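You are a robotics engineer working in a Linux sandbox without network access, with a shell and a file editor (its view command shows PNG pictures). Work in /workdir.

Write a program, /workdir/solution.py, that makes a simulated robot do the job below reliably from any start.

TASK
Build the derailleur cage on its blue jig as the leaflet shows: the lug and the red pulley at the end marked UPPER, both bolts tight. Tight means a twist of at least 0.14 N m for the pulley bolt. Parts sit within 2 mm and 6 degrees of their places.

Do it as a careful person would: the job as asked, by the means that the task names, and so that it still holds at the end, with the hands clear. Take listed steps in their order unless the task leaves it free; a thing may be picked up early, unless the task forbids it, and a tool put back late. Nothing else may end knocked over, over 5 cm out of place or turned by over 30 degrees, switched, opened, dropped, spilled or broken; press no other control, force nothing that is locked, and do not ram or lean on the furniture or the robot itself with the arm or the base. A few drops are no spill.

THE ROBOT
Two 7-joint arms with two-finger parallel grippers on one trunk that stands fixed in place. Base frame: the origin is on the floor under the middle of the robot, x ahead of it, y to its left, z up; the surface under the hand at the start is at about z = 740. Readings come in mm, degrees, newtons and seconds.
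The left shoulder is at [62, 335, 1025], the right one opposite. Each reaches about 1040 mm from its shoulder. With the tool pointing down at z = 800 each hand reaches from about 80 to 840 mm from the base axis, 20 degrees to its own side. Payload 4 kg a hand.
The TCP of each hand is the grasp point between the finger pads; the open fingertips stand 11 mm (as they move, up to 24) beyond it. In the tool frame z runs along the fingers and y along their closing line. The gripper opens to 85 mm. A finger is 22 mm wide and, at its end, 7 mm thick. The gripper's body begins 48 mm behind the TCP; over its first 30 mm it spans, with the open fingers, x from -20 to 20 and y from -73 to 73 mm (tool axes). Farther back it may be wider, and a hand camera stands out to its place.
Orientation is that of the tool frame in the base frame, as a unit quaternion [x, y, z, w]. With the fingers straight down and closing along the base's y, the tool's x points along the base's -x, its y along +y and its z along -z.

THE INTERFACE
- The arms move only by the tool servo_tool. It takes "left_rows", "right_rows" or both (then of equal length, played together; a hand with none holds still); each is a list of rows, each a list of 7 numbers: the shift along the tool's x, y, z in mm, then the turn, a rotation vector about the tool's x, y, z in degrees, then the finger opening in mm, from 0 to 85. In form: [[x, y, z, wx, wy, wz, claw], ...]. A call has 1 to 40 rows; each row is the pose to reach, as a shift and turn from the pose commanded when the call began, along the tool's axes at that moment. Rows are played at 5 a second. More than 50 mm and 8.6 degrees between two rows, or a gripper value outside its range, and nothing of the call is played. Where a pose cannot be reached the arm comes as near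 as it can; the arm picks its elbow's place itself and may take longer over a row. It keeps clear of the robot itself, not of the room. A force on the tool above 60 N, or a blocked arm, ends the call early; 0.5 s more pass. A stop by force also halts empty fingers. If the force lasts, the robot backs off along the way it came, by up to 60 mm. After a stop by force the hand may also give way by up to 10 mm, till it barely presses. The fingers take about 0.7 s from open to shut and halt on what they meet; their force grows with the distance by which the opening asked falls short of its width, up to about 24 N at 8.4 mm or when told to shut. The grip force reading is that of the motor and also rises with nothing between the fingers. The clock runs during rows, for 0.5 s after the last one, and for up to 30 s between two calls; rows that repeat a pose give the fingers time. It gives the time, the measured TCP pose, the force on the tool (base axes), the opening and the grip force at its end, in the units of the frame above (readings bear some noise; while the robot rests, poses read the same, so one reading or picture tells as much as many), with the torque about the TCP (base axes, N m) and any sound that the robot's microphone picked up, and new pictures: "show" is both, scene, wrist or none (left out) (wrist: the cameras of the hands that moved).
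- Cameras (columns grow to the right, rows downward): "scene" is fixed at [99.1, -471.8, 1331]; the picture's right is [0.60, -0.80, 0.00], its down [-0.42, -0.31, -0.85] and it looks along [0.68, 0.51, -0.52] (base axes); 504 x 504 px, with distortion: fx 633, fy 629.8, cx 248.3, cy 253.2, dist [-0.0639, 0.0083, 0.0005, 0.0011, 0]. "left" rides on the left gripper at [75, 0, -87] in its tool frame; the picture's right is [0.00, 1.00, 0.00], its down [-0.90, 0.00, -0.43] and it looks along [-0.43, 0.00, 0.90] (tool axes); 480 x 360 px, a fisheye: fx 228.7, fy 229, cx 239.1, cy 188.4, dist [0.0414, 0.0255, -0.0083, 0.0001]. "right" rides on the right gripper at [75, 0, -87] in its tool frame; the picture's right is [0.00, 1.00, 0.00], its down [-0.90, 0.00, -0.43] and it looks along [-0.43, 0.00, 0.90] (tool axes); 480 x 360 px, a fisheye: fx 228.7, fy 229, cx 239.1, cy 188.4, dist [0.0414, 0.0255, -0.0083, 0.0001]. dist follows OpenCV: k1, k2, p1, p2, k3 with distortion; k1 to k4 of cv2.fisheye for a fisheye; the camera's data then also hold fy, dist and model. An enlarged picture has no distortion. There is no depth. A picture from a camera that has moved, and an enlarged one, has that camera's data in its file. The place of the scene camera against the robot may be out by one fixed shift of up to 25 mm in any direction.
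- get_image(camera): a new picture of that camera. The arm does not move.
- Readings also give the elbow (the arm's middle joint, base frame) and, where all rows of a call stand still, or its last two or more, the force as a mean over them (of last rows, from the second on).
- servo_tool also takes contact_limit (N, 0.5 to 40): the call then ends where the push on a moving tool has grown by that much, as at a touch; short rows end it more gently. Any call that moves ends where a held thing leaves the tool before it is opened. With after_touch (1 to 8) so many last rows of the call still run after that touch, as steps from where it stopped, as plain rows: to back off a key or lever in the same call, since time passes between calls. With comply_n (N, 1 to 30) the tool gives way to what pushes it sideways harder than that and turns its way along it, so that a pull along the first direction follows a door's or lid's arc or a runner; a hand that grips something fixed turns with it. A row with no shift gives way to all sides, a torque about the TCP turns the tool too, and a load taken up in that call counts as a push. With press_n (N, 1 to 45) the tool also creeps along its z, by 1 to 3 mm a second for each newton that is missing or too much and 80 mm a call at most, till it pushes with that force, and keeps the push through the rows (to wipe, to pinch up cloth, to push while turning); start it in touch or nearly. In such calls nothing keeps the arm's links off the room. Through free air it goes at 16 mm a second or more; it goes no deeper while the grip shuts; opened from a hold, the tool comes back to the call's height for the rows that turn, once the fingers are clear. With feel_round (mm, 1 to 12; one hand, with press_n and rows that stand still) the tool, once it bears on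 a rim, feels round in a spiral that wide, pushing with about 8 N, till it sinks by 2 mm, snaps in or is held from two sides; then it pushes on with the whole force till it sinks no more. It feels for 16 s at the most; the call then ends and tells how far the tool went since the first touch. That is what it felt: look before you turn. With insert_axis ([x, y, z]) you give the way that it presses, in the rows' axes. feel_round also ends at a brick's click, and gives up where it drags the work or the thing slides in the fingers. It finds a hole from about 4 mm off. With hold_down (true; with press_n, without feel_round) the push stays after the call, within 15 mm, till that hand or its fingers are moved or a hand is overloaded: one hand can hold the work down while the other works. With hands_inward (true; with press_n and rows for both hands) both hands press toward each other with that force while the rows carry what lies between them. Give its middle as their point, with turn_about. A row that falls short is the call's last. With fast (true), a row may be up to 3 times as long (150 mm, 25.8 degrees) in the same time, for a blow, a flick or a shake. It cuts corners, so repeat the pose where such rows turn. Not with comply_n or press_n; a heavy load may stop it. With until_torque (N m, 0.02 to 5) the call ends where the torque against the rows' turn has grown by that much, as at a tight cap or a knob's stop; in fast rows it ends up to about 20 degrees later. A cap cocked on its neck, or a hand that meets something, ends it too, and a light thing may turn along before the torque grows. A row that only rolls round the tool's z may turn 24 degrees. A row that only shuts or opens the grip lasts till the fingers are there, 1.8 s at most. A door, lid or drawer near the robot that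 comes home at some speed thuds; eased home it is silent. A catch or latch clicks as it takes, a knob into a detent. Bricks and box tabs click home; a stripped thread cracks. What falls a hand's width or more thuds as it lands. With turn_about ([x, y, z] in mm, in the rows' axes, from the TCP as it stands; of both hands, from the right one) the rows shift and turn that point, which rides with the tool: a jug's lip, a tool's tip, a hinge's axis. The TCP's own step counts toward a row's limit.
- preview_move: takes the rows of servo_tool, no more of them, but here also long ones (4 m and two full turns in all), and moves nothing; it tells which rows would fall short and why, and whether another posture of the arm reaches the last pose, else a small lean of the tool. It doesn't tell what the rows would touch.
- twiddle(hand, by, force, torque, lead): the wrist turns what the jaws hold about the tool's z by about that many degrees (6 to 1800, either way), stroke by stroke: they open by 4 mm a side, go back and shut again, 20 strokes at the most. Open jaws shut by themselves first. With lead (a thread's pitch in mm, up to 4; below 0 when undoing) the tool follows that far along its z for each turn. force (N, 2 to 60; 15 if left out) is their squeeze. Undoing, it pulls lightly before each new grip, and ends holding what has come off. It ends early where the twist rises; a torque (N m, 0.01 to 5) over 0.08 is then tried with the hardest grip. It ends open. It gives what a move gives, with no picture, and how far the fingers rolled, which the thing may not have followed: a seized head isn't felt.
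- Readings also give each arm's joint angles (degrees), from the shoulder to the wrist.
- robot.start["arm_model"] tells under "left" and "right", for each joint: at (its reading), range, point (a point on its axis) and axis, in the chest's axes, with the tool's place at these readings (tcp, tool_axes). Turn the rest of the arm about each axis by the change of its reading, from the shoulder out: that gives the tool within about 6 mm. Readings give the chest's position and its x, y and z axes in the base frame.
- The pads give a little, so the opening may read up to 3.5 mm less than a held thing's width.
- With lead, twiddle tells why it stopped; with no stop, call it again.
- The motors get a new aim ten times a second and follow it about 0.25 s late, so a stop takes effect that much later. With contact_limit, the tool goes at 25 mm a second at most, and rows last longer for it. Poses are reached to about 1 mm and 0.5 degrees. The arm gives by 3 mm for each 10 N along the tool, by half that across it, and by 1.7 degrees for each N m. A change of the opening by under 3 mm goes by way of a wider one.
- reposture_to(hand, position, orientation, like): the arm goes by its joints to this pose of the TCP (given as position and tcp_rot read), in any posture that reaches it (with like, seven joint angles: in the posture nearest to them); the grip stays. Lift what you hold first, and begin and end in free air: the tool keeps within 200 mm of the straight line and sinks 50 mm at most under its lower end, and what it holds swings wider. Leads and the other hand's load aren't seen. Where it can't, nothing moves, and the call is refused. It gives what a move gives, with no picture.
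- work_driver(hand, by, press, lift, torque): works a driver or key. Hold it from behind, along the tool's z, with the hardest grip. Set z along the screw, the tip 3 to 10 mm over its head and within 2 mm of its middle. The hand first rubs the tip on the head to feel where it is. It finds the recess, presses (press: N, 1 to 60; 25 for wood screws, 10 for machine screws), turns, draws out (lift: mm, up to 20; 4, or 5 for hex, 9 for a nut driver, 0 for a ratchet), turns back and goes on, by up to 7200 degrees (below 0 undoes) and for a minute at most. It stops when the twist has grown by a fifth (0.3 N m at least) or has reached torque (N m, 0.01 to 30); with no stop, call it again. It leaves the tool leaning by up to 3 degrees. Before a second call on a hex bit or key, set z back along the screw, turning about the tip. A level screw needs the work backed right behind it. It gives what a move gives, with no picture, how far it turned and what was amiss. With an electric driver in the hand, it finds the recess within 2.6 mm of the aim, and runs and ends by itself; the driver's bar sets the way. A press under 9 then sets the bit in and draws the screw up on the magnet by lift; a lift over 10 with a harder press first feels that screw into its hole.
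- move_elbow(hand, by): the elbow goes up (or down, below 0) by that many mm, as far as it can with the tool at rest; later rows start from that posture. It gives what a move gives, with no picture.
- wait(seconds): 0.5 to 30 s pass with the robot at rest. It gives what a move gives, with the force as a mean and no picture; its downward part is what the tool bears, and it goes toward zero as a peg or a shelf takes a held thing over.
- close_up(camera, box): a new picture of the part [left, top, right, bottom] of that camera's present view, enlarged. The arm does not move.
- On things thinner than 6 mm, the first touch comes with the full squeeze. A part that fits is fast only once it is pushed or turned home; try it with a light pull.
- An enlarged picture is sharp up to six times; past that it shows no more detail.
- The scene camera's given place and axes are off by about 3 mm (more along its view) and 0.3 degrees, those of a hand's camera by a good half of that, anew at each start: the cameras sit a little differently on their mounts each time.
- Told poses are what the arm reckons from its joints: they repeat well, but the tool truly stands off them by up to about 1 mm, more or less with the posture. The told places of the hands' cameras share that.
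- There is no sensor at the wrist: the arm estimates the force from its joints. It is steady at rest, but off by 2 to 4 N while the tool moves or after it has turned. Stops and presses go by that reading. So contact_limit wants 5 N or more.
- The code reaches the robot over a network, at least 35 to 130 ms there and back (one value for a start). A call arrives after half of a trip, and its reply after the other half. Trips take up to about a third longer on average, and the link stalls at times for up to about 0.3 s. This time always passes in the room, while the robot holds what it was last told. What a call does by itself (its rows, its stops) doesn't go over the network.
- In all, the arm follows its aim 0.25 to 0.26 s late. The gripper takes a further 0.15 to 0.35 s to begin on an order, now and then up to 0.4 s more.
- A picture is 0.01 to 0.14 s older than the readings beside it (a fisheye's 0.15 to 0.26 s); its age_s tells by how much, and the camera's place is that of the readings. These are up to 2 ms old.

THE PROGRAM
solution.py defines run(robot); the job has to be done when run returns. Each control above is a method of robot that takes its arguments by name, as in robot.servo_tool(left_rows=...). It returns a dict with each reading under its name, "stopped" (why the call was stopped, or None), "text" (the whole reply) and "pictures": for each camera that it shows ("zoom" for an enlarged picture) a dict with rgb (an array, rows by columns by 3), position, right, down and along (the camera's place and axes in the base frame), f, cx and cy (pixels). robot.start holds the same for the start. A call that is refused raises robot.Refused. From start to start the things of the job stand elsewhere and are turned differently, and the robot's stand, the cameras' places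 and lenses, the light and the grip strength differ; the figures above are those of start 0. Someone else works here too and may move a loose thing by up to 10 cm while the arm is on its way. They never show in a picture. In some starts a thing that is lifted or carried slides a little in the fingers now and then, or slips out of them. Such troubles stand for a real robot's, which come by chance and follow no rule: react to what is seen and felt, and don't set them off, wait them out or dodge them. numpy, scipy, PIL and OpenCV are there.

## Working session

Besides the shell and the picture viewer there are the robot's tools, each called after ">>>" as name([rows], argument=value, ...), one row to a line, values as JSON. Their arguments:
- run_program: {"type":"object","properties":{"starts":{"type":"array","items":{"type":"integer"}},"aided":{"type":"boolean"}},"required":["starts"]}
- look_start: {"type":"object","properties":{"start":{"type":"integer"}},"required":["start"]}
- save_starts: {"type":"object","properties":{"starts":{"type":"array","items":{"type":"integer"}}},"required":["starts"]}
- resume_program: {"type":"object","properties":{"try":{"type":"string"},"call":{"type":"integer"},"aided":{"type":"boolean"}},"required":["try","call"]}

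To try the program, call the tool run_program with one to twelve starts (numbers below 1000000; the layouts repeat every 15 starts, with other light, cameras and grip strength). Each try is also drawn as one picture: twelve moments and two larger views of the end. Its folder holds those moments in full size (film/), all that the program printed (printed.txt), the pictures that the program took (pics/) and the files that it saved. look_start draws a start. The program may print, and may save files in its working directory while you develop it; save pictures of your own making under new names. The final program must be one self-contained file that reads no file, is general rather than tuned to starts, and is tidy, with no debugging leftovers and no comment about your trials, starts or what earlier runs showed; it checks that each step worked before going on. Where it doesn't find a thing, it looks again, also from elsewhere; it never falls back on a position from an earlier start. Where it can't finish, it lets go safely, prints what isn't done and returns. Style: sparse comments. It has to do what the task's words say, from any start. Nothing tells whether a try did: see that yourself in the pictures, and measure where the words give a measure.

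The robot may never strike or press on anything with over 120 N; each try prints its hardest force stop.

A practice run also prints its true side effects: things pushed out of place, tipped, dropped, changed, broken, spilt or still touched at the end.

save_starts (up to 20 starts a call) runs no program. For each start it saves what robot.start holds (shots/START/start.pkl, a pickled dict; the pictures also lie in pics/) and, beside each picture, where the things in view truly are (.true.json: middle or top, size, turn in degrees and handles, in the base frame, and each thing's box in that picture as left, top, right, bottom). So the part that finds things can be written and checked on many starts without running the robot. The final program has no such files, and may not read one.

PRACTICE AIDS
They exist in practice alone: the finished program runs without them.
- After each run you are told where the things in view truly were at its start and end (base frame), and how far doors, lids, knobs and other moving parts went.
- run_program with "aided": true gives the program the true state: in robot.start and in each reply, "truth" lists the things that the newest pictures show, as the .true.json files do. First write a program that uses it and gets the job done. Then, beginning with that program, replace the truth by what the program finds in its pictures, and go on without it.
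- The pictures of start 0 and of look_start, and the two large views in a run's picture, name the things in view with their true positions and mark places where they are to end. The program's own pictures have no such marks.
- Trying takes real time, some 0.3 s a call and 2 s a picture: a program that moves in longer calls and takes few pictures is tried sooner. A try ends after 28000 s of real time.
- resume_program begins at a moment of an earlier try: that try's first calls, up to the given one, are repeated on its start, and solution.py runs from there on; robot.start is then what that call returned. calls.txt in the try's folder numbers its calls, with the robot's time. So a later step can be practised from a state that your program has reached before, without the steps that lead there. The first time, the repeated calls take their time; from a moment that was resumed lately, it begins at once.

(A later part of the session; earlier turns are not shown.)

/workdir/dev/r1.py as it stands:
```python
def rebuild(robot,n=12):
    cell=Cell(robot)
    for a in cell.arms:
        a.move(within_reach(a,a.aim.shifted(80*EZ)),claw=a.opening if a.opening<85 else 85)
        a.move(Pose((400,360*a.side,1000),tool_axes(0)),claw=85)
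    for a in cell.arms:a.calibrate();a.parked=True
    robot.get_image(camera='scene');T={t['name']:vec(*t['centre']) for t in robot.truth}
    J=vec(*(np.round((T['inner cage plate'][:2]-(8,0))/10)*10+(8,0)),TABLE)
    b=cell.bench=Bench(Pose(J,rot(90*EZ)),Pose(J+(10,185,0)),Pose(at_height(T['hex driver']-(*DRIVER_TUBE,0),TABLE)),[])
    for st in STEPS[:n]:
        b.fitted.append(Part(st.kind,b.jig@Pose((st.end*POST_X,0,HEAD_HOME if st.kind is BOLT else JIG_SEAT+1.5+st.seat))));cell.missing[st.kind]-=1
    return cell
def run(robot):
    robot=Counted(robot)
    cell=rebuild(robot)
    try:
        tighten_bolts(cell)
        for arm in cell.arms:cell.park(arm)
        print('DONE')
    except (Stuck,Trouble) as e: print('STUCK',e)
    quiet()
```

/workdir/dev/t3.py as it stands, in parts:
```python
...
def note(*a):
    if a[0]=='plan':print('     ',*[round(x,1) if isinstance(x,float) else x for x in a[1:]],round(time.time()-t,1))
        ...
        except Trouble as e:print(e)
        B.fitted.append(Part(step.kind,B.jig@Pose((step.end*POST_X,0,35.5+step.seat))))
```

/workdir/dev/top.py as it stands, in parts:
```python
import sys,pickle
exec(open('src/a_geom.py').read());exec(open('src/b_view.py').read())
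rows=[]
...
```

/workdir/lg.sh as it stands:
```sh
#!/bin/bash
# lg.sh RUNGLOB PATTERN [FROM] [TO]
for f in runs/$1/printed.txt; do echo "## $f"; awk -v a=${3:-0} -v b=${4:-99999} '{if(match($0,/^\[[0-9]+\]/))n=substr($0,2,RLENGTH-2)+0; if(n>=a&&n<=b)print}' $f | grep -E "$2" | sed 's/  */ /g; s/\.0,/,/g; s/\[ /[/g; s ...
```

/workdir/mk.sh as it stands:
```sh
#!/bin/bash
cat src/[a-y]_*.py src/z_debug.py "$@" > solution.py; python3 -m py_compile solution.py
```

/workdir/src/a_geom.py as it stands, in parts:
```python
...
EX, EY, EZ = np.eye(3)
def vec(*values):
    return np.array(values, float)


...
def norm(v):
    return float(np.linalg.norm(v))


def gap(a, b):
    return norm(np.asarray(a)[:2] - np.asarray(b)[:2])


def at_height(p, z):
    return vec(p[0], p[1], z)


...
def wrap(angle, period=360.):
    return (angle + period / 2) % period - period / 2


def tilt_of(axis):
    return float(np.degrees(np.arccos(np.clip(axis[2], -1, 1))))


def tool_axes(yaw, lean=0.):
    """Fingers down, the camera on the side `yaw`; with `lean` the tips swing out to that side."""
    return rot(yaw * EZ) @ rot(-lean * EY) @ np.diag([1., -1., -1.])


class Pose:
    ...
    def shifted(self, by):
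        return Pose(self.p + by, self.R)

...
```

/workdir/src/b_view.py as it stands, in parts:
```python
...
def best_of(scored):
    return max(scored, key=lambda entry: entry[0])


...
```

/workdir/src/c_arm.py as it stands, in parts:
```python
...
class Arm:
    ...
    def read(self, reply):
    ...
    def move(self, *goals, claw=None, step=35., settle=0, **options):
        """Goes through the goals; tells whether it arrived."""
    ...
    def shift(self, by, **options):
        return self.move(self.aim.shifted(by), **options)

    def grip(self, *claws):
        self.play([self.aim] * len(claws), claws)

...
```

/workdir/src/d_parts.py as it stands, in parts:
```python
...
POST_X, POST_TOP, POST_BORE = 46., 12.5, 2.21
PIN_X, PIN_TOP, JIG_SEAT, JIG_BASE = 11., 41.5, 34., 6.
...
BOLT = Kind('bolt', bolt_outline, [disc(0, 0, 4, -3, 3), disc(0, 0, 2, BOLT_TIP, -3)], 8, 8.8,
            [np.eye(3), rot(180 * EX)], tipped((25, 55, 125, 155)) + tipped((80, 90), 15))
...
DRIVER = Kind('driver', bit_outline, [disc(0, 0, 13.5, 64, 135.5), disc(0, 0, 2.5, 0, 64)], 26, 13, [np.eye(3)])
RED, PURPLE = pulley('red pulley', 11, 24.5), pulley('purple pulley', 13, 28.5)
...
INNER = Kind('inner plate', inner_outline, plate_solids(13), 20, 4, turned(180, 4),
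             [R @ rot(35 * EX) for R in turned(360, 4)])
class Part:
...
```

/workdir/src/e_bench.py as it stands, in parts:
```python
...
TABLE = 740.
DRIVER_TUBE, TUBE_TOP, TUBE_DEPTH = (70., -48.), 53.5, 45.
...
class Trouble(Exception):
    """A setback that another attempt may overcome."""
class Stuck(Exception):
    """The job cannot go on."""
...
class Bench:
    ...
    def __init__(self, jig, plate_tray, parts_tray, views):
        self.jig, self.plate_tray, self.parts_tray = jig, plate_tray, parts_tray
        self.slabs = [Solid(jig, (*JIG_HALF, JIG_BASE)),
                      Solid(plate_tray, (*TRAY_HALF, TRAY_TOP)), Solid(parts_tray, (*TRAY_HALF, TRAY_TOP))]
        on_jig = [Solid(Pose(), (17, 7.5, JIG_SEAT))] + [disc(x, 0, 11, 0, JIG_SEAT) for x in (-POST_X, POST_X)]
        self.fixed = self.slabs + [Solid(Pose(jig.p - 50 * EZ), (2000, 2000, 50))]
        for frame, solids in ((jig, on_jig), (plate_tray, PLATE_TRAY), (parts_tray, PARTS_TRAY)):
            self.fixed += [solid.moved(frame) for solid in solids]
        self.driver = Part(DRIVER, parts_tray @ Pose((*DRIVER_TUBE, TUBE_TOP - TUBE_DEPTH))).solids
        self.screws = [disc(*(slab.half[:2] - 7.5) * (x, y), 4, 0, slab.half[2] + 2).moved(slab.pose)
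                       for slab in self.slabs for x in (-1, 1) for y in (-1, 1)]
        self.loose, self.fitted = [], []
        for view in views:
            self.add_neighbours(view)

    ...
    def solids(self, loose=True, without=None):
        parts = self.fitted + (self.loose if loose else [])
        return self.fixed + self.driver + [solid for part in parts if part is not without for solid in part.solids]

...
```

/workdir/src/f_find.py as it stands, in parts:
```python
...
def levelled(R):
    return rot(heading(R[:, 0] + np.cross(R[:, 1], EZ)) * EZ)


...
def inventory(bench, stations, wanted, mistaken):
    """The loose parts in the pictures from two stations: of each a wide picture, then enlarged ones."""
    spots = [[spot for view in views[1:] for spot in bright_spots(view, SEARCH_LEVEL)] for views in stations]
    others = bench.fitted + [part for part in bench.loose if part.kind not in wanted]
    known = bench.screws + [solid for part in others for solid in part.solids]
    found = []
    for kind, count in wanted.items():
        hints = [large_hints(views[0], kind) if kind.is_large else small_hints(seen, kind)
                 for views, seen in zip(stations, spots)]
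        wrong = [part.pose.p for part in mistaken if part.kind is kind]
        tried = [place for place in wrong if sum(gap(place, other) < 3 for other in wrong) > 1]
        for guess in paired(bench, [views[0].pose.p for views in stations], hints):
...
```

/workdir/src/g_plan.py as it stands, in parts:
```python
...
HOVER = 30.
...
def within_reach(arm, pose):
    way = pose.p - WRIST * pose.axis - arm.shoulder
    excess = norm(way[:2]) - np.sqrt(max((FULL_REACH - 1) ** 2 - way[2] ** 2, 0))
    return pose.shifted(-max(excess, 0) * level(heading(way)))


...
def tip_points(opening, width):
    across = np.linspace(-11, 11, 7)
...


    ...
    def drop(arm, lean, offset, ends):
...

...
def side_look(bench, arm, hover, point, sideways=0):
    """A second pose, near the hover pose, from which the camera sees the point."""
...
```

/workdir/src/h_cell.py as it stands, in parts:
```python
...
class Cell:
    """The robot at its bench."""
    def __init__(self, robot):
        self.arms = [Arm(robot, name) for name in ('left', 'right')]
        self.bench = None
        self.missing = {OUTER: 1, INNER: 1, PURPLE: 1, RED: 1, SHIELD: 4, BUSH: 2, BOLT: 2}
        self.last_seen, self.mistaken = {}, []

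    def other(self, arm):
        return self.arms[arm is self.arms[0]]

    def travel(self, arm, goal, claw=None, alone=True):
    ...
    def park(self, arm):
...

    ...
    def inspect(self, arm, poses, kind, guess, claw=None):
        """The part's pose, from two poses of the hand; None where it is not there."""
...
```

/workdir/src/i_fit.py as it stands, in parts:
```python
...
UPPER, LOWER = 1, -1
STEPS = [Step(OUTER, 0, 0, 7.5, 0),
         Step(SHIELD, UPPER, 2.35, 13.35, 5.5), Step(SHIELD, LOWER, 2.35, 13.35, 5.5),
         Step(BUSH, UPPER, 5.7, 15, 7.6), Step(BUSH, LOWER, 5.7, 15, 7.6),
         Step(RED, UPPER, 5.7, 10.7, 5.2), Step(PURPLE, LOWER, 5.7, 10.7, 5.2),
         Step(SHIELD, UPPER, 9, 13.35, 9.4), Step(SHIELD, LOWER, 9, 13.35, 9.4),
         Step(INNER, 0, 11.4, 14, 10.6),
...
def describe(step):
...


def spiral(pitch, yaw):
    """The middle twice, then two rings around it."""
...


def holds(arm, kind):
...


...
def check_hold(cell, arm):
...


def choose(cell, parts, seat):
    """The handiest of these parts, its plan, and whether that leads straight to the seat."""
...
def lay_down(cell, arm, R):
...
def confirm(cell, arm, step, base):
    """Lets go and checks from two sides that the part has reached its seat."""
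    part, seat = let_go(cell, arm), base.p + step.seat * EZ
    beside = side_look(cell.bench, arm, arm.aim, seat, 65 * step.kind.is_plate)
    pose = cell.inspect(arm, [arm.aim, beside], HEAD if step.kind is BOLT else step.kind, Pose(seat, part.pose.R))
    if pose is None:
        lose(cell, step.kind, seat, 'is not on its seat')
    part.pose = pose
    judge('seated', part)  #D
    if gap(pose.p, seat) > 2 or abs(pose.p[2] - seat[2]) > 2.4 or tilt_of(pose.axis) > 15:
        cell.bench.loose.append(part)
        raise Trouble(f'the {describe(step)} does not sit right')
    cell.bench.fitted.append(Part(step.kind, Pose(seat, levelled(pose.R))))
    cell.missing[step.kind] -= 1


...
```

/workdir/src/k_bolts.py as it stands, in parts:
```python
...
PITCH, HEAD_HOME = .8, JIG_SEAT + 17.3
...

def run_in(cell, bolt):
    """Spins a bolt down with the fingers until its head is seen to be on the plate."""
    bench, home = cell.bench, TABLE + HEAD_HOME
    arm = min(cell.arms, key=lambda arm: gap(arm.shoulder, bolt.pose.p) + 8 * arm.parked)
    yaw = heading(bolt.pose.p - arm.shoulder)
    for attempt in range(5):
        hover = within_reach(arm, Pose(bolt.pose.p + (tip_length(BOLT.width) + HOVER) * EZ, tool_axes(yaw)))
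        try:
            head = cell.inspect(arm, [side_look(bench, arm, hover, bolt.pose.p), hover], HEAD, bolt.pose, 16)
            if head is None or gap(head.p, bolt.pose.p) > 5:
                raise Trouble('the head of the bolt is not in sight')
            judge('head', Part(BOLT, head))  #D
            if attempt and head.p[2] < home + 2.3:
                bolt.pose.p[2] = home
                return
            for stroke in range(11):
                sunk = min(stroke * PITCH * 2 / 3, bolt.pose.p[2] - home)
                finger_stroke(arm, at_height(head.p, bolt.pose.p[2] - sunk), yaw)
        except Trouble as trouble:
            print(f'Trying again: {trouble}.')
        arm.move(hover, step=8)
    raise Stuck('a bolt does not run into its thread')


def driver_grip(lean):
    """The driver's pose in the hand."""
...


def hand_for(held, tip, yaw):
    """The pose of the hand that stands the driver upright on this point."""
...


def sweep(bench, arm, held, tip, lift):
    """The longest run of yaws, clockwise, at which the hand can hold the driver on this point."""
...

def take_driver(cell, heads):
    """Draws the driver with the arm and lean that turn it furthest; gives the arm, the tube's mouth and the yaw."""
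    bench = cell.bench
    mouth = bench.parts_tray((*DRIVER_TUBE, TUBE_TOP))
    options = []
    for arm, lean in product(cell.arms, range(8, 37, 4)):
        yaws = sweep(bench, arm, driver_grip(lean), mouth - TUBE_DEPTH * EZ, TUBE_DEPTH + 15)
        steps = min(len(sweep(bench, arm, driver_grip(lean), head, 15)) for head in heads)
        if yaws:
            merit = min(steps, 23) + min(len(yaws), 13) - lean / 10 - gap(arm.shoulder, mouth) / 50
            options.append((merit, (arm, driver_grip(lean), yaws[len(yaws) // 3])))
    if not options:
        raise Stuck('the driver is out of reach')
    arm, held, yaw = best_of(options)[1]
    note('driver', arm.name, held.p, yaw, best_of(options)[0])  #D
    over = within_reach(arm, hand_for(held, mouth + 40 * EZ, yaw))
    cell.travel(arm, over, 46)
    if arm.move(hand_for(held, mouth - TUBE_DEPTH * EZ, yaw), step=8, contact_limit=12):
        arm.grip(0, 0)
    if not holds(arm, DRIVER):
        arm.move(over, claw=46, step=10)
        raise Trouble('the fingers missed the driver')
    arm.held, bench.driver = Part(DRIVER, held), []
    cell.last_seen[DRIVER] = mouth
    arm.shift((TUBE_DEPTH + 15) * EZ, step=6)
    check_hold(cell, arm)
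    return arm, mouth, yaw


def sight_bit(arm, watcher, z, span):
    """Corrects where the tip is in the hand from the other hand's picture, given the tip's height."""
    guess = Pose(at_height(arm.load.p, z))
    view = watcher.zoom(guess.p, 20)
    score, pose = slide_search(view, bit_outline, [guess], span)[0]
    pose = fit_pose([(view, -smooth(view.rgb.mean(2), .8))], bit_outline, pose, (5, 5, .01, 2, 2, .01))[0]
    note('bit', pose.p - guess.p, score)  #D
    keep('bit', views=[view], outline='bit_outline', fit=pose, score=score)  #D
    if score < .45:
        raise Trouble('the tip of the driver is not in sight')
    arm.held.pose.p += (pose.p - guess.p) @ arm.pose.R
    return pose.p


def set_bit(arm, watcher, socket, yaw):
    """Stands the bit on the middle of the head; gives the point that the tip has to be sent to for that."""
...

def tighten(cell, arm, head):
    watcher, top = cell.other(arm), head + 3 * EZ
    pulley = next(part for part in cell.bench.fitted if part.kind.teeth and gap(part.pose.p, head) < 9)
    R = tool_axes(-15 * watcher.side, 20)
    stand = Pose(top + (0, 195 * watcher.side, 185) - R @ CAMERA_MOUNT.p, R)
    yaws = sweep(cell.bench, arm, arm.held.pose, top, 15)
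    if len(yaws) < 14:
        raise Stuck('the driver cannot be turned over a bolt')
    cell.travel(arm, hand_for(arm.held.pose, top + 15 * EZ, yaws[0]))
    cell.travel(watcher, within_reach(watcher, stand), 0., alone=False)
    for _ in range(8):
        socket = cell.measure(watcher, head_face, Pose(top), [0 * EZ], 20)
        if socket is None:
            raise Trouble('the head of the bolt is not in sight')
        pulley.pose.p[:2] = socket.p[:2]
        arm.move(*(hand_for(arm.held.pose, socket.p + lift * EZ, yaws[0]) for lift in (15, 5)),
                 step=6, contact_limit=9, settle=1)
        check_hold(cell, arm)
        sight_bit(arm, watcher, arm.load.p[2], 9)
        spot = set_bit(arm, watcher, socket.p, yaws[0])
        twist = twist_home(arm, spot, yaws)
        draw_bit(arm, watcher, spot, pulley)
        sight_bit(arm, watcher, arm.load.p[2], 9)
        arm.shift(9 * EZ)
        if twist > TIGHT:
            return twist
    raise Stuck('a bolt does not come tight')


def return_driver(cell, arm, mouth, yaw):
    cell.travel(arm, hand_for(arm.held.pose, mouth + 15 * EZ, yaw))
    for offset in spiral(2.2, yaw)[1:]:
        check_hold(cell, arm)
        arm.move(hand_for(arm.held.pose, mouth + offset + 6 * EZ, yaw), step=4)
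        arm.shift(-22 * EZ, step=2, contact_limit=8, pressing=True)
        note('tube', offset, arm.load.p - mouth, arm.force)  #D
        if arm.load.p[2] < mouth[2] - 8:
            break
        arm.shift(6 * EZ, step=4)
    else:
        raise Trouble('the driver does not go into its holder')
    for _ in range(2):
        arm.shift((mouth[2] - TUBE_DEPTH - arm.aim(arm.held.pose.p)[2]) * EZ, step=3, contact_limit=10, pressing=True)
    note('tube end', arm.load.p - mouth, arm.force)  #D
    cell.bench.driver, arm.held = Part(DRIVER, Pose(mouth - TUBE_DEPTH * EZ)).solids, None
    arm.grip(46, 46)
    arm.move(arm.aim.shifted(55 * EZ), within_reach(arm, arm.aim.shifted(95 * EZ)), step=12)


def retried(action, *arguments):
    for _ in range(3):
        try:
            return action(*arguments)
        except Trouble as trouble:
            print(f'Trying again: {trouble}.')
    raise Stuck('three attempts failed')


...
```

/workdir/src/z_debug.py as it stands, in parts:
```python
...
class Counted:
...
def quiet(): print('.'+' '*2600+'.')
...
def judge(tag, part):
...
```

```bash
cd /workdir && python3 - <<'EOF'
s=open('src/k_bolts.py').read()
s=s.replace('''def run_in(cell, bolt):
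    """Spins a bolt down with the fingers until its head is seen to be on the plate."""
    bench, home = cell.bench, TABLE + HEAD_HOME
''','''def run_in(cell, end):
    """Spins a bolt down with the fingers until its head is seen to be on the plate."""
    bench, bolt, home = cell.bench, cell.bench.fitted[BOLT, end], TABLE + HEAD_HOME
''')
a=s.index('def take_driver'); b=s.index('def sight_bit')
s=s[:a]+'''def take_driver(cell):
    """Draws the driver with the arm and the lean that can turn it furthest."""
    bench, mouth = cell.bench, cell.bench.tube_mouth
    options = []
    for arm, lean in product(cell.arms, range(8, 37, 4)):
        held = driver_grip(lean)
        yaws = sweep(bench, arm, held, mouth - TUBE_DEPTH * EZ, TUBE_DEPTH + 15)
        steps = min(len(sweep(bench, arm, held, bench.fitted[BOLT, end].pose.p, 18)) for end in (UPPER, LOWER))
        if yaws:
            merit = min(steps, 23) + min(len(yaws), 13) - lean / 10 - gap(arm.shoulder, mouth) / 50
            options.append((merit, arm, held, yaws[len(yaws) // 4:][:7]))
    if not options:
        raise Stuck('the driver is out of reach')
    _, arm, held, yaws = best_of(options)
    note('driver', arm.name, held.p, yaws[0], best_of(options)[0])  #D
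    over = within_reach(arm, hand_for(held, mouth + 40 * EZ, yaws[0]))
    cell.travel(arm, over, 46)
    if arm.move(hand_for(held, mouth - TUBE_DEPTH * EZ, yaws[0]), step=8, contact_limit=12):
        arm.grip(0, 0)
    if not holds(arm, DRIVER):
        arm.grip(46, 46)
        arm.move(over, step=10)
        raise Trouble('the fingers missed the driver')
    arm.held, bench.driver = Part(DRIVER, held), []
    cell.last_seen[DRIVER], cell.stowing_yaw = mouth, yaws[-1]
    arm.shift((TUBE_DEPTH + 15) * EZ, step=6)
    check_hold(cell, arm)
    return arm


'''+s[b:]
s=s.replace('''def tighten(cell, arm, head):
    watcher, top = cell.other(arm), head + 3 * EZ
    pulley = next(part for part in cell.bench.fitted if part.kind.teeth and gap(part.pose.p, head) < 9)
''','''def tighten(cell, end):
    """One hand works the driver while the camera of the other watches its tip."""
    arm = next((arm for arm in cell.arms if arm.held), None) or take_driver(cell)
    watcher, top = cell.other(arm), cell.bench.fitted[BOLT, end].pose.p + 3 * EZ
    pulley = cell.bench.fitted[RED if end == UPPER else PURPLE, end]
''')
s=s.replace('''    for _ in range(8):
        socket = cell.measure''','''    for offset in spiral(.7, 90)[:8]:
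        socket = cell.measure''').replace("set_bit(arm, watcher, socket.p, yaws[0])","set_bit(arm, watcher, socket.p + offset, yaws[0])")
s=s.replace('''            return twist
    raise Stuck('a bolt does not come tight')''','''            print(f'A bolt is tight, at about {twist:.2f} N m.')
            return
    raise Trouble('a bolt does not come tight')''')
s=s.replace('''def return_driver(cell, arm, mouth, yaw):
''','''def return_driver(cell):
    arm, mouth, yaw = next(arm for arm in cell.arms if arm.held), cell.bench.tube_mouth, cell.stowing_yaw
''')
s=s[:s.index('def retried')]
open('src/k_bolts.py','w').write(s)

s=open('src/e_bench.py').read()
s=s.replace("self.loose, self.fitted = [], []","self.loose, self.fitted = [], {}")
s=s.replace("parts = self.fitted + (self.loose if loose else [])","parts = [*self.fitted.values(), *(self.loose if loose else [])]")
s=s.replace("""        self.driver = Part(DRIVER, parts_tray @ Pose((*DRIVER_TUBE, TUBE_TOP - TUBE_DEPTH))).solids
""","""        self.tube_mouth = parts_tray((*DRIVER_TUBE, TUBE_TOP))
        self.driver = Part(DRIVER, Pose(self.tube_mouth - TUBE_DEPTH * EZ)).solids
""")
open('src/e_bench.py','w').write(s)
s=open('src/f_find.py').read()
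s=s.replace("others = bench.fitted + [part for part in bench.loose if part.kind not in wanted]","others = [*bench.fitted.values(), *(part for part in bench.loose if part.kind not in wanted)]")
open('src/f_find.py','w').write(s)
s=open('src/i_fit.py').read()
s=s.replace("cell.bench.fitted.append(Part(step.kind, Pose(seat, levelled(pose.R))))","cell.bench.fitted[step.kind, step.end] = Part(step.kind, Pose(seat, levelled(pose.R)))")
open('src/i_fit.py','w').write(s)
s=open('src/h_cell.py').read()
s=s.replace("self.last_seen, self.mistaken = {}, []","self.last_seen, self.mistaken, self.stowing_yaw = {}, [], 0.")
open('src/h_cell.py','w').write(s)
s=open('src/a_geom.py').read()
open('src/a_geom.py','w').write(s)
for f in ('dev/r1.py','dev/t3.py'):
    s=open(f).read()
    s=s.replace("b.fitted.append(Part(st.kind,b.jig@Pose((st.end*POST_X,0,HEAD_HOME if st.kind is BOLT else JIG_SEAT+1.5+st.seat))))","b.fitted[st.kind,st.end]=Part(st.kind,b.jig@Pose((st.end*POST_X,0,HEAD_HOME if st.kind is BOLT else JIG_SEAT+1.5+st.seat)))")
    s=s.replace("B.fitted.append(Part(step.kind,B.jig@Pose((step.end*POST_X,0,35.5+step.seat))))","B.fitted[step.kind,step.end]=Part(step.kind,B.jig@Pose((step.end*POST_X,0,35.5+step.seat)))")
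    open(f,'w').write(s)
EOF
cat > src/l_main.py <<'EOF'
# ---------------------------------------------------------------- the job

def square_up(cell):
    """Checks that the cage lies on the jig; a light pinch straightens it where it has turned on its pins."""
    bench, plate = cell.bench, cell.bench.fitted[INNER, 0]
    seat = Pose(plate.pose.p, bench.jig.R)
    plan = choose(cell, [plate], seat)[1]
    arm, hover = plan.arm, plan.drop.shifted(HOVER * EZ)
    for attempt in range(3):
        pose = cell.inspect(arm, [side_look(bench, arm, hover, seat.p, 65), hover], INNER, seat, 30)
        if pose is None or norm(pose.p - seat.p) > 3.5 or tilt_of(pose.axis) > 6:
            raise Trouble('the cage is not seen to lie on its jig')
        judge('final', Part(INNER, pose))  #D
        if abs(wrap(pose.yaw - seat.yaw, 180)) < 1.2 + attempt / 2:
            return
        if arm.move(plan.drop.shifted(at_height(pose.p - seat.p, 0)), step=3, contact_limit=8):
            arm.grip(15, 15, 30, 30)
        arm.move(hover, step=8)
    raise Trouble('the cage lies askew on its jig')


def clear_hands(cell):
    for arm in cell.arms:
        if arm.held and arm.held.kind is DRIVER:
            return_driver(cell)
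        elif arm.held:
            lay_down(cell, arm, tool_axes(arm.yaw))
    for arm in sorted(cell.arms, key=lambda arm: -arm.aim.p[2]):
        cell.park(arm)


def jobs():
    yield 'finding the jig', Cell.find_bench
    yield 'finding the parts', Cell.take_stock
    for step in STEPS:
        yield f'fitting the {describe(step)}', fit, step
        if step.kind is BOLT:
            yield f'screwing in the {describe(step)}', run_in, step.end
    for step in STEPS[:-3:-1]:
        yield f'tightening the {describe(step)}', tighten, step.end
    yield 'putting the driver back', return_driver
    yield 'checking the cage', square_up


def succeeds(robot, action, *arguments):
    for _ in range(3):
        try:
            action(*arguments)
            return True
        except (Trouble, robot.Refused) as trouble:
            print(f'Setback: {trouble}.')
        except Stuck as stuck:
            print(f'Giving up: {stuck}.')
            break
    return False


def run(robot):
    robot = Counted(robot)  #D
    cell, waiting = Cell(robot), list(jobs())
    while waiting:
        name, action, *arguments = waiting[0]
        note('=====', name, _time.process_time())  #D
        if not succeeds(robot, action, cell, *arguments):
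            break
        del waiting[0]
    undone = [name for name, *_ in waiting]
    if not succeeds(robot, clear_hands, cell):
        undone.append('drawing the hands back')
    print('Not done: ' + '; '.join(undone) + '.' if undone else 'The cage is built and both bolts are tight.')
    quiet()  #D
EOF
sed -i "s/Trying again: /Setback: /" src/*.py
echo "" > dev/none.py; ./mk.sh dev/none.py
cat > sm.sh <<'EOF'
#!/bin/bash
# summary of runs
for d in runs/$1; do f=$d/printed.txt; echo "## $d $(tail -n1 $d/calls.txt)"; awk '{if(match($0,/^\[[0-9]+\]/))n=substr($0,1,RLENGTH); if($0~/=====/)s=$4" "$5" "$6" "$7" "$8; if($0~/Setback|Giving|Not done|is built|Traceback|Error|is tight|crack|thud|sound|heard|left the|leaves|out of reach|blocked/)print n, $0}' $f | sed 's/  */ /g' | cut -c1-${W:-130} | uniq -f1 -c | sed 's/^ *1 //; s/^ *//' | head -${H:-14}; done
EOF
chmod +x sm.sh
```

```text
(no output)
```

>>> run_program(starts=[0,1,3,8], aided=true)

```text
start 0: the program ran to its end; ended at 1053 s after 1114 calls; force stops 0; side effects: none; picture: runs/031_start0/film.png
truly, at the start (base frame, mm): outer cage plate middle [651.0, 164.0, 767.0], turned -90.0 degrees; inner cage plate middle [739.0, 167.0, 761.0], turned -95.0 degrees; upper pulley middle [708.0, -165.0, 762.0], turned -90.0 degrees; pulley bush middle [660.0, -165.0, 762.0], turned -90.0 degrees; dust shield middle [626.0, -148.0, 761.0], turned -90.0 degrees; dust shield middle [626.0, -224.0, 761.0], turned -90.0 degrees; lower pulley middle [708.0, -243.0, 762.0], turned -90.0 degrees; pulley bush middle [662.0, -192.0, 750.0], turned -94.0 degrees; dust shield middle [626.0, -186.0, 761.0], turned -90.0 degrees; dust shield middle [626.0, -262.0, 761.0], turned -90.0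 degrees; pulley bolt middle [808.0, -134.0, 747.0], turned -80.0 degrees; nineteen tooth sprocket middle [628.0, -406.0, 788.0], turned 90.0 degrees; seventeen tooth sprocket middle [683.0, -406.0, 784.0], turned 90.0 degrees; fifteen tooth sprocket middle [628.0, -522.0, 780.0], turned 90.0 degrees; twenty-five tooth sprocket middle [737.0, -407.0, 801.0], turned 90.0 degrees; twenty-one tooth sprocket middle [683.0, -522.0, 793.0], turned 90.0 degrees
truly, at the end (base frame, mm): outer cage plate middle [691.0, -15.0, 781.0], turned -90.0 degrees; inner cage plate middle [688.0, -20.0, 787.0], turned -90.0 degrees; upper pulley middle [688.0, 26.0, 781.0], turned -49.0 degrees; pulley bush middle [688.0, 26.0, 781.0], turned -78.0 degrees; dust shield middle [688.0, -66.0, 778.0], turned -93.0 degrees; dust shield middle [688.0, 27.0, 785.0], turned -60.0 degrees; lower pulley middle [688.0, -66.0, 781.0], turned -3.0 degrees; pulley bush middle [688.0, -66.0, 781.0], turned -124.0 degrees; dust shield middle [688.0, 26.0, 778.0], turned -73.0 degrees; dust shield middle [688.0, -66.0, 785.0], turned -164.0 degrees; pulley bolt middle [688.0, 27.0, 787.0], turned -56.0 degrees; pulley bolt middle [791.0, -205.0, 755.0], turned -70.0 degrees; nineteen tooth sprocket middle [628.0, -406.0, 788.0], turned 90.0 degrees; fifteen tooth sprocket middle [628.0, -522.0, 780.0], turned 90.0 degrees; seventeen tooth sprocket middle [683.0, -406.0, 784.0], turned 90.0 degrees; twenty-one tooth sprocket middle [683.0, -522.0, 793.0], turned 90.0 degrees
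                                                                                                                                                                                                                                                                                                                                                                                                                                                                                                                                                                                                                                                                                                                                                                                                                                                                                                                                                                                                                                                                                                                                                                                                                                                                                                                                                                                                                                                                                                                                                                                                                                                                                                                                                                                                                                                                                                                                                                                                                                                                                                                                                                                                                                                                                                                                                                                                                                                                                                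                                                                                                  .

start 1: the program ran to its end; ended at 540 s after 371 calls; force stops 0; side effects: none; picture: runs/031_start1/film.png
truly, at the start (base frame, mm): outer cage plate middle [551.0, 214.0, 767.0], turned -90.0 degrees; inner cage plate middle [619.0, 219.0, 756.0], turned -90.0 degrees; upper pulley middle [608.0, -115.0, 762.0], turned -90.0 degrees; pulley bush middle [560.0, -115.0, 762.0], turned -90.0 degrees; dust shield middle [526.0, -98.0, 761.0], turned -90.0 degrees; dust shield middle [526.0, -174.0, 761.0], turned -90.0 degrees; lower pulley middle [608.0, -193.0, 762.0], turned -90.0 degrees; pulley bush middle [560.0, -195.0, 762.0], turned -90.0 degrees; dust shield middle [526.0, -136.0, 761.0], turned -90.0 degrees; dust shield middle [527.0, -225.0, 755.0], turned -94.0 degrees; pulley bolt middle [745.0, -89.0, 747.0], turned -63.0 degrees; pulley bolt middle [764.0, -131.0, 747.0], turned 150.0 degrees; hex driver middle [668.0, -203.0, 815.0], turned -90.0 degrees; nineteen tooth sprocket middle [528.0, -356.0, 788.0], turned 90.0 degrees; seventeen tooth sprocket middle [583.0, -356.0, 784.0], turned 90.0 degrees; twenty-five tooth sprocket middle [637.0, -357.0, 801.0], turned 90.0 degrees
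truly, at the end (base frame, mm): outer cage plate middle [591.0, 35.0, 781.0], turned -90.0 degrees; inner cage plate middle [619.0, 219.0, 756.0], turned -90.0 degrees; upper pulley middle [587.0, 77.0, 781.0], turned -66.0 degrees; pulley bush middle [587.0, 76.0, 781.0], turned -77.0 degrees; dust shield middle [539.0, 18.0, 741.0], turned -31.0 degrees; dust shield middle [588.0, -16.0, 778.0], turned -105.0 degrees; lower pulley middle [588.0, -16.0, 781.0], turned -97.0 degrees; pulley bush middle [588.0, -16.0, 781.0], turned -105.0 degrees; dust shield middle [587.0, 77.0, 778.0], turned -90.0 degrees; dust shield middle [587.0, 76.0, 785.0], turned 62.0 degrees; pulley bolt middle [745.0, -89.0, 747.0], turned -63.0 degrees; pulley bolt middle [764.0, -131.0, 747.0], turned 150.0 degrees; nineteen tooth sprocket middle [528.0, -356.0, 788.0], turned 90.0 degrees; fifteen tooth sprocket middle [528.0, -472.0, 780.0], turned 90.0 degrees; seventeen tooth sprocket middle [583.0, -356.0, 784.0], turned 90.0 degrees; twenty-one tooth sprocket middle [583.0, -472.0, 793.0], turned 90.0 degrees
                                                                                                                                                                                                                                                                                                                                                                                                                                                                                                                                                                                                                                                                                                                                                                                                                                                                                                                                                                                                                                                                                                                                                                                                                                                                                                                                   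                                                                                                                                                                                                                                                                                                                                                                                                                                                                                                                                                                                                                                                                                                                                                                                                                                                                                                                                                                                                                                                                                                                                                                                                                                                               .

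start 3: the program ran to its end; ended at 717 s after 377 calls; force stops 0; side effects: none; picture: runs/031_start3/film.png
truly, at the start (base frame, mm): outer cage plate middle [651.0, 314.0, 767.0], turned -90.0 degrees; inner cage plate middle [730.0, 314.0, 761.0], turned -94.0 degrees; upper pulley middle [708.0, -15.0, 762.0], turned -90.0 degrees; pulley bush middle [660.0, -15.0, 762.0], turned -90.0 degrees; dust shield middle [626.0, 2.0, 761.0], turned -90.0 degrees; dust shield middle [626.0, -74.0, 761.0], turned -90.0 degrees; lower pulley middle [708.0, -93.0, 762.0], turned -90.0 degrees; pulley bush middle [660.0, -95.0, 762.0], turned -90.0 degrees; dust shield middle [626.0, -36.0, 761.0], turned -90.0 degrees; dust shield middle [626.0, -112.0, 761.0], turned -90.0 degrees; pulley bolt middle [840.0, 62.0, 747.0], turned -108.0 degrees; nineteen tooth sprocket middle [628.0, -256.0, 788.0], turned 90.0 degrees; seventeen tooth sprocket middle [683.0, -256.0, 784.0], turned 90.0 degrees; fifteen tooth sprocket middle [628.0, -372.0, 780.0], turned 90.0 degrees; hex driver middle [768.0, -103.0, 815.0], turned -90.0 degrees; twenty-five tooth sprocket middle [737.0, -257.0, 801.0], turned 90.0 degrees
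truly, at the end (base frame, mm): outer cage plate middle [691.0, 134.0, 781.0], turned -91.0 degrees; inner cage plate middle [689.0, 130.0, 787.0], turned 89.0 degrees; upper pulley middle [689.0, 176.0, 781.0], turned -17.0 degrees; pulley bush middle [689.0, 176.0, 781.0], turned -91.0 degrees; dust shield middle [689.0, 176.0, 778.0], turned -75.0 degrees; dust shield middle [689.0, 176.0, 785.0], turned -76.0 degrees; lower pulley middle [688.0, 84.0, 781.0], turned -85.0 degrees; pulley bush middle [688.0, 84.0, 781.0], turned -73.0 degrees; dust shield middle [687.0, 84.0, 778.0], turned -91.0 degrees; dust shield middle [688.0, 84.0, 785.0], turned -92.0 degrees; pulley bolt middle [689.0, 176.0, 787.0], turned -96.0 degrees; pulley bolt middle [688.0, 84.0, 787.0], turned 69.0 degrees; fifteen tooth sprocket middle [628.0, -372.0, 780.0], turned 90.0 degrees; nineteen tooth sprocket middle [628.0, -256.0, 788.0], turned 90.0 degrees; twenty-one tooth sprocket middle [683.0, -372.0, 793.0], turned 90.0 degrees; seventeen tooth sprocket middle [683.0, -256.0, 784.0], turned 90.0 degrees
                                                                                                                                                                                                                                                                                                                                                                                                                                                                                                                                                                                                                                                                                                                                                                                                                                                                                                                                                                                                                                                                                                                                                                                                                                                                                                                                      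                                                                                                                                                                                                                                                                                                                                                                                                                                                                                                                                                                                                                                                                                                                                                                                                                                                                                                                                                                                                                                                                                                                                                                                                                                                            .

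start 8: the program ran to its end; ended at 472 s after 329 calls; force stops 0; side effects: none; picture: runs/031_start8/film.png
truly, at the start (base frame, mm): outer cage plate middle [651.0, 214.0, 767.0], turned -90.0 degrees; inner cage plate middle [743.0, 215.0, 761.0], turned -90.0 degrees; upper pulley middle [708.0, -115.0, 762.0], turned -90.0 degrees; pulley bush middle [659.0, -100.0, 750.0], turned -84.0 degrees; dust shield middle [626.0, -98.0, 761.0], turned -90.0 degrees; dust shield middle [626.0, -174.0, 761.0], turned -90.0 degrees; lower pulley middle [708.0, -193.0, 762.0], turned -90.0 degrees; pulley bush middle [660.0, -195.0, 762.0], turned -90.0 degrees; dust shield middle [643.0, -132.0, 749.0], turned -91.0 degrees; dust shield middle [626.0, -212.0, 761.0], turned -90.0 degrees; pulley bolt middle [756.0, -108.0, 755.0], turned 179.0 degrees; pulley bolt middle [775.0, -152.0, 755.0], turned 146.0 degrees; nineteen tooth sprocket middle [628.0, -356.0, 788.0], turned 90.0 degrees; seventeen tooth sprocket middle [683.0, -356.0, 784.0], turned 90.0 degrees; hex driver middle [768.0, -203.0, 815.0], turned -90.0 degrees; twenty-five tooth sprocket middle [737.0, -357.0, 801.0], turned 90.0 degrees
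truly, at the end (base frame, mm): outer cage plate middle [691.0, 35.0, 781.0], turned -91.0 degrees; inner cage plate middle [743.0, 215.0, 761.0], turned -90.0 degrees; upper pulley middle [689.0, 77.0, 781.0], turned -69.0 degrees; pulley bush middle [687.0, -16.0, 781.0], turned -132.0 degrees; dust shield middle [689.0, 77.0, 778.0], turned -16.0 degrees; dust shield middle [689.0, 77.0, 785.0], turned -75.0 degrees; lower pulley middle [687.0, -15.0, 781.0], turned -114.0 degrees; pulley bush middle [689.0, 77.0, 781.0], turned -92.0 degrees; dust shield middle [640.0, -120.0, 749.0], turned -88.0 degrees; dust shield middle [687.0, -16.0, 778.0], turned -61.0 degrees; pulley bolt middle [756.0, -108.0, 755.0], turned 179.0 degrees; pulley bolt middle [775.0, -152.0, 755.0], turned 146.0 degrees; nineteen tooth sprocket middle [628.0, -356.0, 788.0], turned 90.0 degrees; fifteen tooth sprocket middle [628.0, -472.0, 780.0], turned 90.0 degrees; seventeen tooth sprocket middle [683.0, -356.0, 784.0], turned 90.0 degrees; twenty-one tooth sprocket middle [683.0, -472.0, 793.0], turned 90.0 degrees
                                                                                                                                                                                                                                                                                                                                                                                                                                                                                                                                                                                                                                                                                                                                                                                                                                                                                                                                                                                                                                                                                                                                                                                                                                                                                                                               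                                                                                                                                                                                                                                                                                                                                                                                                                                                                                                                                                                                                                                                                                                                                                                                                                                                                                                                                                                                                                                                                                                                                                                                                                                                                   .
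```

```bash
cd /workdir && ./sm.sh '031_*'
```

```text
## runs/031_start0 1114 1052.6 s servo_tool
[232] Setback: the place for the inner plate is not in sight.
[320] Setback: the bolt is not where it was seen.
2 [343] Setback: the bolt lies where the fingers cannot take it.
2 [391] Setback: the bolt is not where it was seen.
[619] Setback: the bolt lies where the fingers cannot take it.
[801] Setback: the bolt is not where it was seen.
[846] Setback: the bolt lies where the fingers cannot take it.
[1113] Giving up: no bolt was found.
[1113] Not done: fitting the bolt at LOWER; screwing in the bolt at LOWER; tightening the bolt at LOWER; tightening the bolt at UP
## runs/031_start1 371 539.5 s servo_tool
[69] [69] servo_tool heard: thud | stopped in row 10 (right hand): the held thing left the tool; the commanded pose is now the mea
[69] Setback: the dust shield is no longer in the fingers.
10 [246] Setback: the fingers missed the dust shield.
[338] Setback: the dust shield is not where it was seen.
[368] Setback: the fingers missed the dust shield.
[368] Giving up: the dust shield at LOWER could not be fitted.
[368] Not done: fitting the dust shield at LOWER; fitting the inner plate; fitting the bolt at UPPER; screwing in the bolt at UPPE
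## runs/031_start3 377 716.9 s servo_tool
3 [360] Setback: the head of the bolt is not in sight.
[374] Not done: tightening the bolt at LOWER; tightening the bolt at UPPER; putting the driver back; checking the cage.
## runs/031_start8 329 471.6 s servo_tool
[209] Setback: the fingers missed the dust shield.
[215] Setback: the dust shield is not where it was seen.
10 [245] Setback: the fingers missed the dust shield.
[326] Giving up: the dust shield at LOWER could not be fitted.
[326] Not done: fitting the dust shield at LOWER; fitting the inner plate; fitting the bolt at UPPER; screwing in the bolt at UPPE
```

```bash
cd /workdir && W=170 ./lg.sh 031_start1 . 236 268;  W=170 ./lg.sh 031_start8 . 200 255 | grep -v seen; W=170 ./lg.sh 031_start3 . 345 377; ls -l --time-style=full-iso runs/031_*/{solution.py,printed.txt,film.png} | cut -c30-120
```

```text
## runs/031_start1/printed.txt
[239] seen dust shield [528.3 11.81 740.85] 0.0 -0.0 0.78
[239] T found dust shield [528 11 741.0] err [0.3 0.8 -0.1] tilt 0 180 yaw 0 -30.0
[239] plan dust shield [528.3 11.81 740.85] True 2.03 left pick(-30 0) drop(-105 0) local[0. -0. -0.4] open 28 True
[243] inspect dust shield [-0.73 -0.89 0. ] 0.0 0.74
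[243] T pre dust shield [528 11 741.0] err [-0.4 -0.1 -0.1] tilt 0 180 yaw 0 -30.0
[243] plan dust shield [527.56 10.92 740.85] True 1.73 left pick(-30 0) drop(-105 0) local[0. -0. -0.4] open 28 True
[246] gripped 0.0 [2.3 -1.1 2.2] [0.84 -1.12 1.02] [0. -0. 24.03]
Setback: the fingers missed the dust shield.
[248] plan dust shield [527.56 10.92 740.85] True 1.74 left pick(-30 0) drop(-105 0) local[0. -0. -0.4] open 28 True
[252] inspect dust shield [1.16 0.73 0. ] 0.0 0.74
[252] T pre dust shield [528 12 741.0] err [0.7 -0.4 -0.1] tilt 0 180 yaw 0 -28.0
[252] plan dust shield [528.72 11.65 740.85] True 1.73 left pick(-30 0) drop(-105 0) local[-0. 0. -0.4] open 28 True
[255] gripped 0.0 [-0.8 0.6 4.1] [0.88 -0.75 0.92] [0. 0. 24.03]
Setback: the fingers missed the dust shield.
[257] plan dust shield [528.72 11.65 740.85] True 1.74 left pick(-30 0) drop(-105 0) local[-0. 0. -0.4] open 28 True
[261] inspect dust shield [-3.04 -3.54 0. ] 0.0 0.72
[261] T pre dust shield [525 8 741.0] err [0.7 0.1 -0.1] tilt 0 180 yaw 0 -26.0
[261] plan dust shield [525.68 8.11 740.85] True 1.73 left pick(-30 0) drop(-105 0) local[-0. 0. -0.4] open 28 True
[264] gripped 0.0 [-2.1 -1.7 3.9] [0.62 -0.61 0.92] [0. 0. 24.03]
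Setback: the fingers missed the dust shield.
[266] plan dust shield [525.68 8.11 740.85] True 1.74 left pick(-30 0) drop(-105 0) local[-0. 0. -0.4] open 28 True
## runs/031_start8/printed.txt
[202] inspect dust shield [0.3 0.02 0.4 ] 0.0 0.71
[202] T seated dust shield [689 77 785.0] err [-0.5 0.3 -0.1] tilt 0 0 yaw 0 -75.0
[202] ===== fitting the dust shield at LOWER 32.74
[202] plan dust shield [642.83 -131. 752.96] True 1.79 right pick(14 -15) drop(29 10) local[-0. -0. -0.9] open 28 False
[206] inspect dust shield [-0.24 -0.15 -4.11] 0.0 0.83
[206] T pre dust shield [643 -132 749.0] err [-0.4 0.8 -0.1] tilt 0 0 yaw 0 -91.0
[206] plan dust shield [642.59 -131.15 748.85] True 2.67 right pick(15 0) drop(44 0) local[-0. 0. -0.4] open 28 True
[209] gripped 0.0 [-0.1 -2.3 4.5] [0.71 -0.55 1.22] [0. 0. 24.03]
Setback: the fingers missed the dust shield.
[211] plan dust shield [642.59 -131.15 748.85] True 2.37 right pick(15 0) drop(44 0) local[-0. 0. -0.4] open 28 True
[215] inspect dust shield [3.99 7.93 -3.38] 64.87 0.16
[238] T found dust shield [640 -120 749.0] err [0.3 1.4 -0.1] tilt 0 0 yaw 0 -88.0
[238] plan dust shield [640.28 -118.63 748.85] True 3.4 right pick(30 5) drop(44 5) local[-7.8 -0. -0.1] open 24 True
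[242] inspect dust shield [-0.11 -0.19 0. ] 0.0 0.73
[242] T pre dust shield [640 -120 749.0] err [0.2 1.2 -0.1] tilt 0 0 yaw 0 -88.0
[242] plan dust shield [640.17 -118.82 748.85] True 2.98 right pick(30 5) drop(44 5) local[-7.8 -0. -0.1] open 24 True
[244] stopped in row 8 (right hand): touch
[245] stopped in row 2 (right hand): touch
[245] gripped 23.5 [0.5 0.3 0.4] [0.43 -0. 4.76] [-7.8 0. 24.3]
Setback: the fingers missed the dust shield.
[247] plan dust shield [640.17 -118.82 748.85] True 2.98 right pick(30 5) drop(44 5) local[-7.8 -0. -0.1] open 24 True
[251] inspect dust shield [0.02 -0.48 -0. ] 0.0 0.75
[251] T pre dust shield [640 -120 749.0] err [0.2 0.7 -0.1] tilt 0 0 yaw 0 -88.0
[251] plan dust shield [640.19 -119.3 748.85] True 2.95 right pick(30 5) drop(44 5) local[-7.8 -0. -0.1] open 24 True
[253] stopped in row 8 (right hand): touch
[254] stopped in row 2 (right hand): touch
[254] gripped 23.5 [-0.1 -0.3 0.1] [0.61 0.07 4.66] [-7.8 -0. 24.3]
Setback: the fingers missed the dust shield.
## runs/031_start3/printed.txt
[353] inspect bolt head [1.11 0.02 -3.89] 0.0 0.67
[353] T head bolt [688 84 787.0] err [0.2 0.4 0.6] tilt 0 0 yaw 0 69.0
[353] ===== tightening the bolt at LOWER 39.04
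[353] driver left [-42.25 0. 84.47] -16.71 16.55
[360] measure [686.21 83.25 794.3 ] [-0.85 -1.08 -0. ] 0.0 [0.36] 0.65
Setback: the head of the bolt is not in sight.
[364] measure [686.34 83.89 794.3 ] [-0.72 -0.44 -0. ] 0.0 [0.36] 0.7
Setback: the head of the bolt is not in sight.
[368] measure [686.42 83.89 794.3 ] [-0.64 -0.44 -0. ] 0.0 [0.35] 0.68
Setback: the head of the bolt is not in sight.
[372] tube [0. 0. 0.] [-0.38 -0.73 -16.11] [0.1 -0.3 -0.8]
[374] tube end [-0.18 0.17 -45.11] [0.1 -0.1 -0.5]
Not done: tightening the bolt at LOWER; tightening the bolt at UPPER; putting the driver back; checking the cage.
. .
504 1970-01-01 00:00:00.000000000 +0000 runs/031_start0/film.png
127 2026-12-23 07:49:05.692658772 +0000 runs/031_start0/printed.txt
430 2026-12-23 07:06:37.642360047 +0000 runs/031_start0/solution.py
787 1970-01-01 00:00:00.000000000 +0000 runs/031_start1/film.png
859 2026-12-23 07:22:12.253420493 +0000 runs/031_start1/printed.txt
430 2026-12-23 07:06:36.102529306 +0000 runs/031_start1/solution.py
926 1970-01-01 00:00:00.000000000 +0000 runs/031_start3/film.png
822 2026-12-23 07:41:10.359382381 +0000 runs/031_start3/printed.txt
430 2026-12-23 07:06:37.499961477 +0000 runs/031_start3/solution.py
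399 1970-01-01 00:00:00.000000000 +0000 runs/031_start8/film.png
349 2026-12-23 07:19:39.095440370 +0000 runs/031_start8/printed.txt
430 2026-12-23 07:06:37.853488040 +0000 runs/031_start8/solution.py
```

```bash
cd /workdir && grep -h gripped runs/031_start3/printed.txt | cut -c1-100; cat > dev/e16.py <<'EOF'
def run(robot):
    robot=Counted(robot)
    A=Arm(robot,'right');L=Arm(robot,'left');L.move(Pose((400,360,1000),tool_axes(0)))
    def sh(near):
        robot.get_image(camera='right')
        t=min((t for t in robot.truth if t['name']=='dust shield'),key=lambda t:gap(t['centre'],near));return vec(*t['centre']),t['tilt']
    p=max((vec(*t['centre']) for t in robot.truth if t['name']=='dust shield' and t['centre'][2]>759),key=lambda p:p[1])
    def at(p,h,lean=0,off=0,yaw=30):T=tool_axes(yaw,lean);return Pose(at_height(p,740+h)-T@vec(off,0,24.4),T)
    A.move(at(p,120,yaw=90),at(p,40,yaw=90),claw=30);A.move(at(p,18.5,yaw=90),step=5);A.grip(0,0);A.shift(50*EZ,step=8)
    q=p+(-90,0,0);A.move(at(q,60),at(q,20));A.move(at(q,1),step=3);A.grip(28,28);A.shift(30*EZ)
    for lean,off,press,claws in ((0,0,1.5,(0,0)),(0,0,3,(0,0)),(0,0,5,(0,0)),(0,0,0,(0,0)),(0,0,1.5,(16,16)),(0,0,0,(16,16)),(0,0,3,(16,16)),(0,0,-.8,(16,16)),(5,-7,1.5,(16,16)),(5,-7,3,(0,0)),(10,-7,2,(16,16)),(0,-7,2,(16,16)),(0,0,2,(14,14)),(0,0,2,(17.5,17.5)),(3,0,2,(16,16))):
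        q,t=sh(q);A.move(at(q,15,lean,off),at(q,8,lean,off),claw=28,settle=1)
        A.move(at(q,-6,lean,off),step=1,contact_limit=7,pressing=True);h0=A.pose(tip_points(28,28))[:,2].min()-740;a0=A.aim.p[2]-A.pose.p[2]
        if press:A.shift(-press*EZ,pressing=True)
        f=A.force[2];z=A.pose.p[2]
        A.grip(*claws);o=[A.opening];z=A.pose.p[2]-z;A.shift(15*EZ,step=4);o.append(A.opening)
        if A.opening>17 and claws[0]:A.grip(0,0);o.append(A.opening)
        print(lean,off,press,claws[0],'touch %.1f aim %.1f F %.1f rise %.1f'%(h0,a0,f,z),o,*sh(q))
        A.move(at(q,1.5,lean,off),step=4);A.grip(28,28);A.shift(20*EZ)
    quiet()
EOF
./mk.sh dev/e16.py
```

```text
[44] gripped 20.1 [ 1.2  0.2 -0.6] [ 0.15 -0.19  0.43] [-0.03 -0.16 18.27]
[66] gripped 19.7 [-1.1 -0.4  0.6] [-0.04  0.26 -0.28] [ 0.24  0.11 21.45]
[86] gripped 19.7 [-0.4 -1.3  1.1] [-0.55 -0.05 -0.18] [ 0.71 -0.18 21.45]
[106] gripped 11.9 [0.  0.9 1.5] [ 0.13 -0.3  -0.56] [-0.11 -0.18 20.97]
[126] gripped 11.9 [-0.1  0.1  0.7] [-0.11 -0.22  0.09] [-4.18 -0.29 22.49]
[146] gripped 49.0 [0.7 0.2 1. ] [0.38 0.21 0.29] [-0.15  0.23 15.8 ]
[171] gripped 56.4 [ 1.1 -1.   0.4] [-0.22 -0.08  0.41] [-0.3  -0.07 14.94]
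[196] gripped 19.7 [-0.2  0.1 -0.8] [ 0.34 -0.39  0.22] [-0.48 -0.17 21.55]
[216] gripped 19.7 [0.8 0.  0.3] [ 0.11 -0.24 -0.55] [-4.05 -0.05 21.38]
[236] gripped 20.1 [-0.7  0.4  0.5] [ 0.33 -0.39 -0.4 ] [ 0.37 -0.37 21.1 ]
[258] gripped 8.2 [-0.7 -0.4 -1.1] [ 0.21 -0.1   0.28] [ 0.15  0.05 19.39]
[309] gripped 8.2 [0.6 0.  1. ] [-0.71 -0.31  0.15] [-3.47  0.03 20.03]
```

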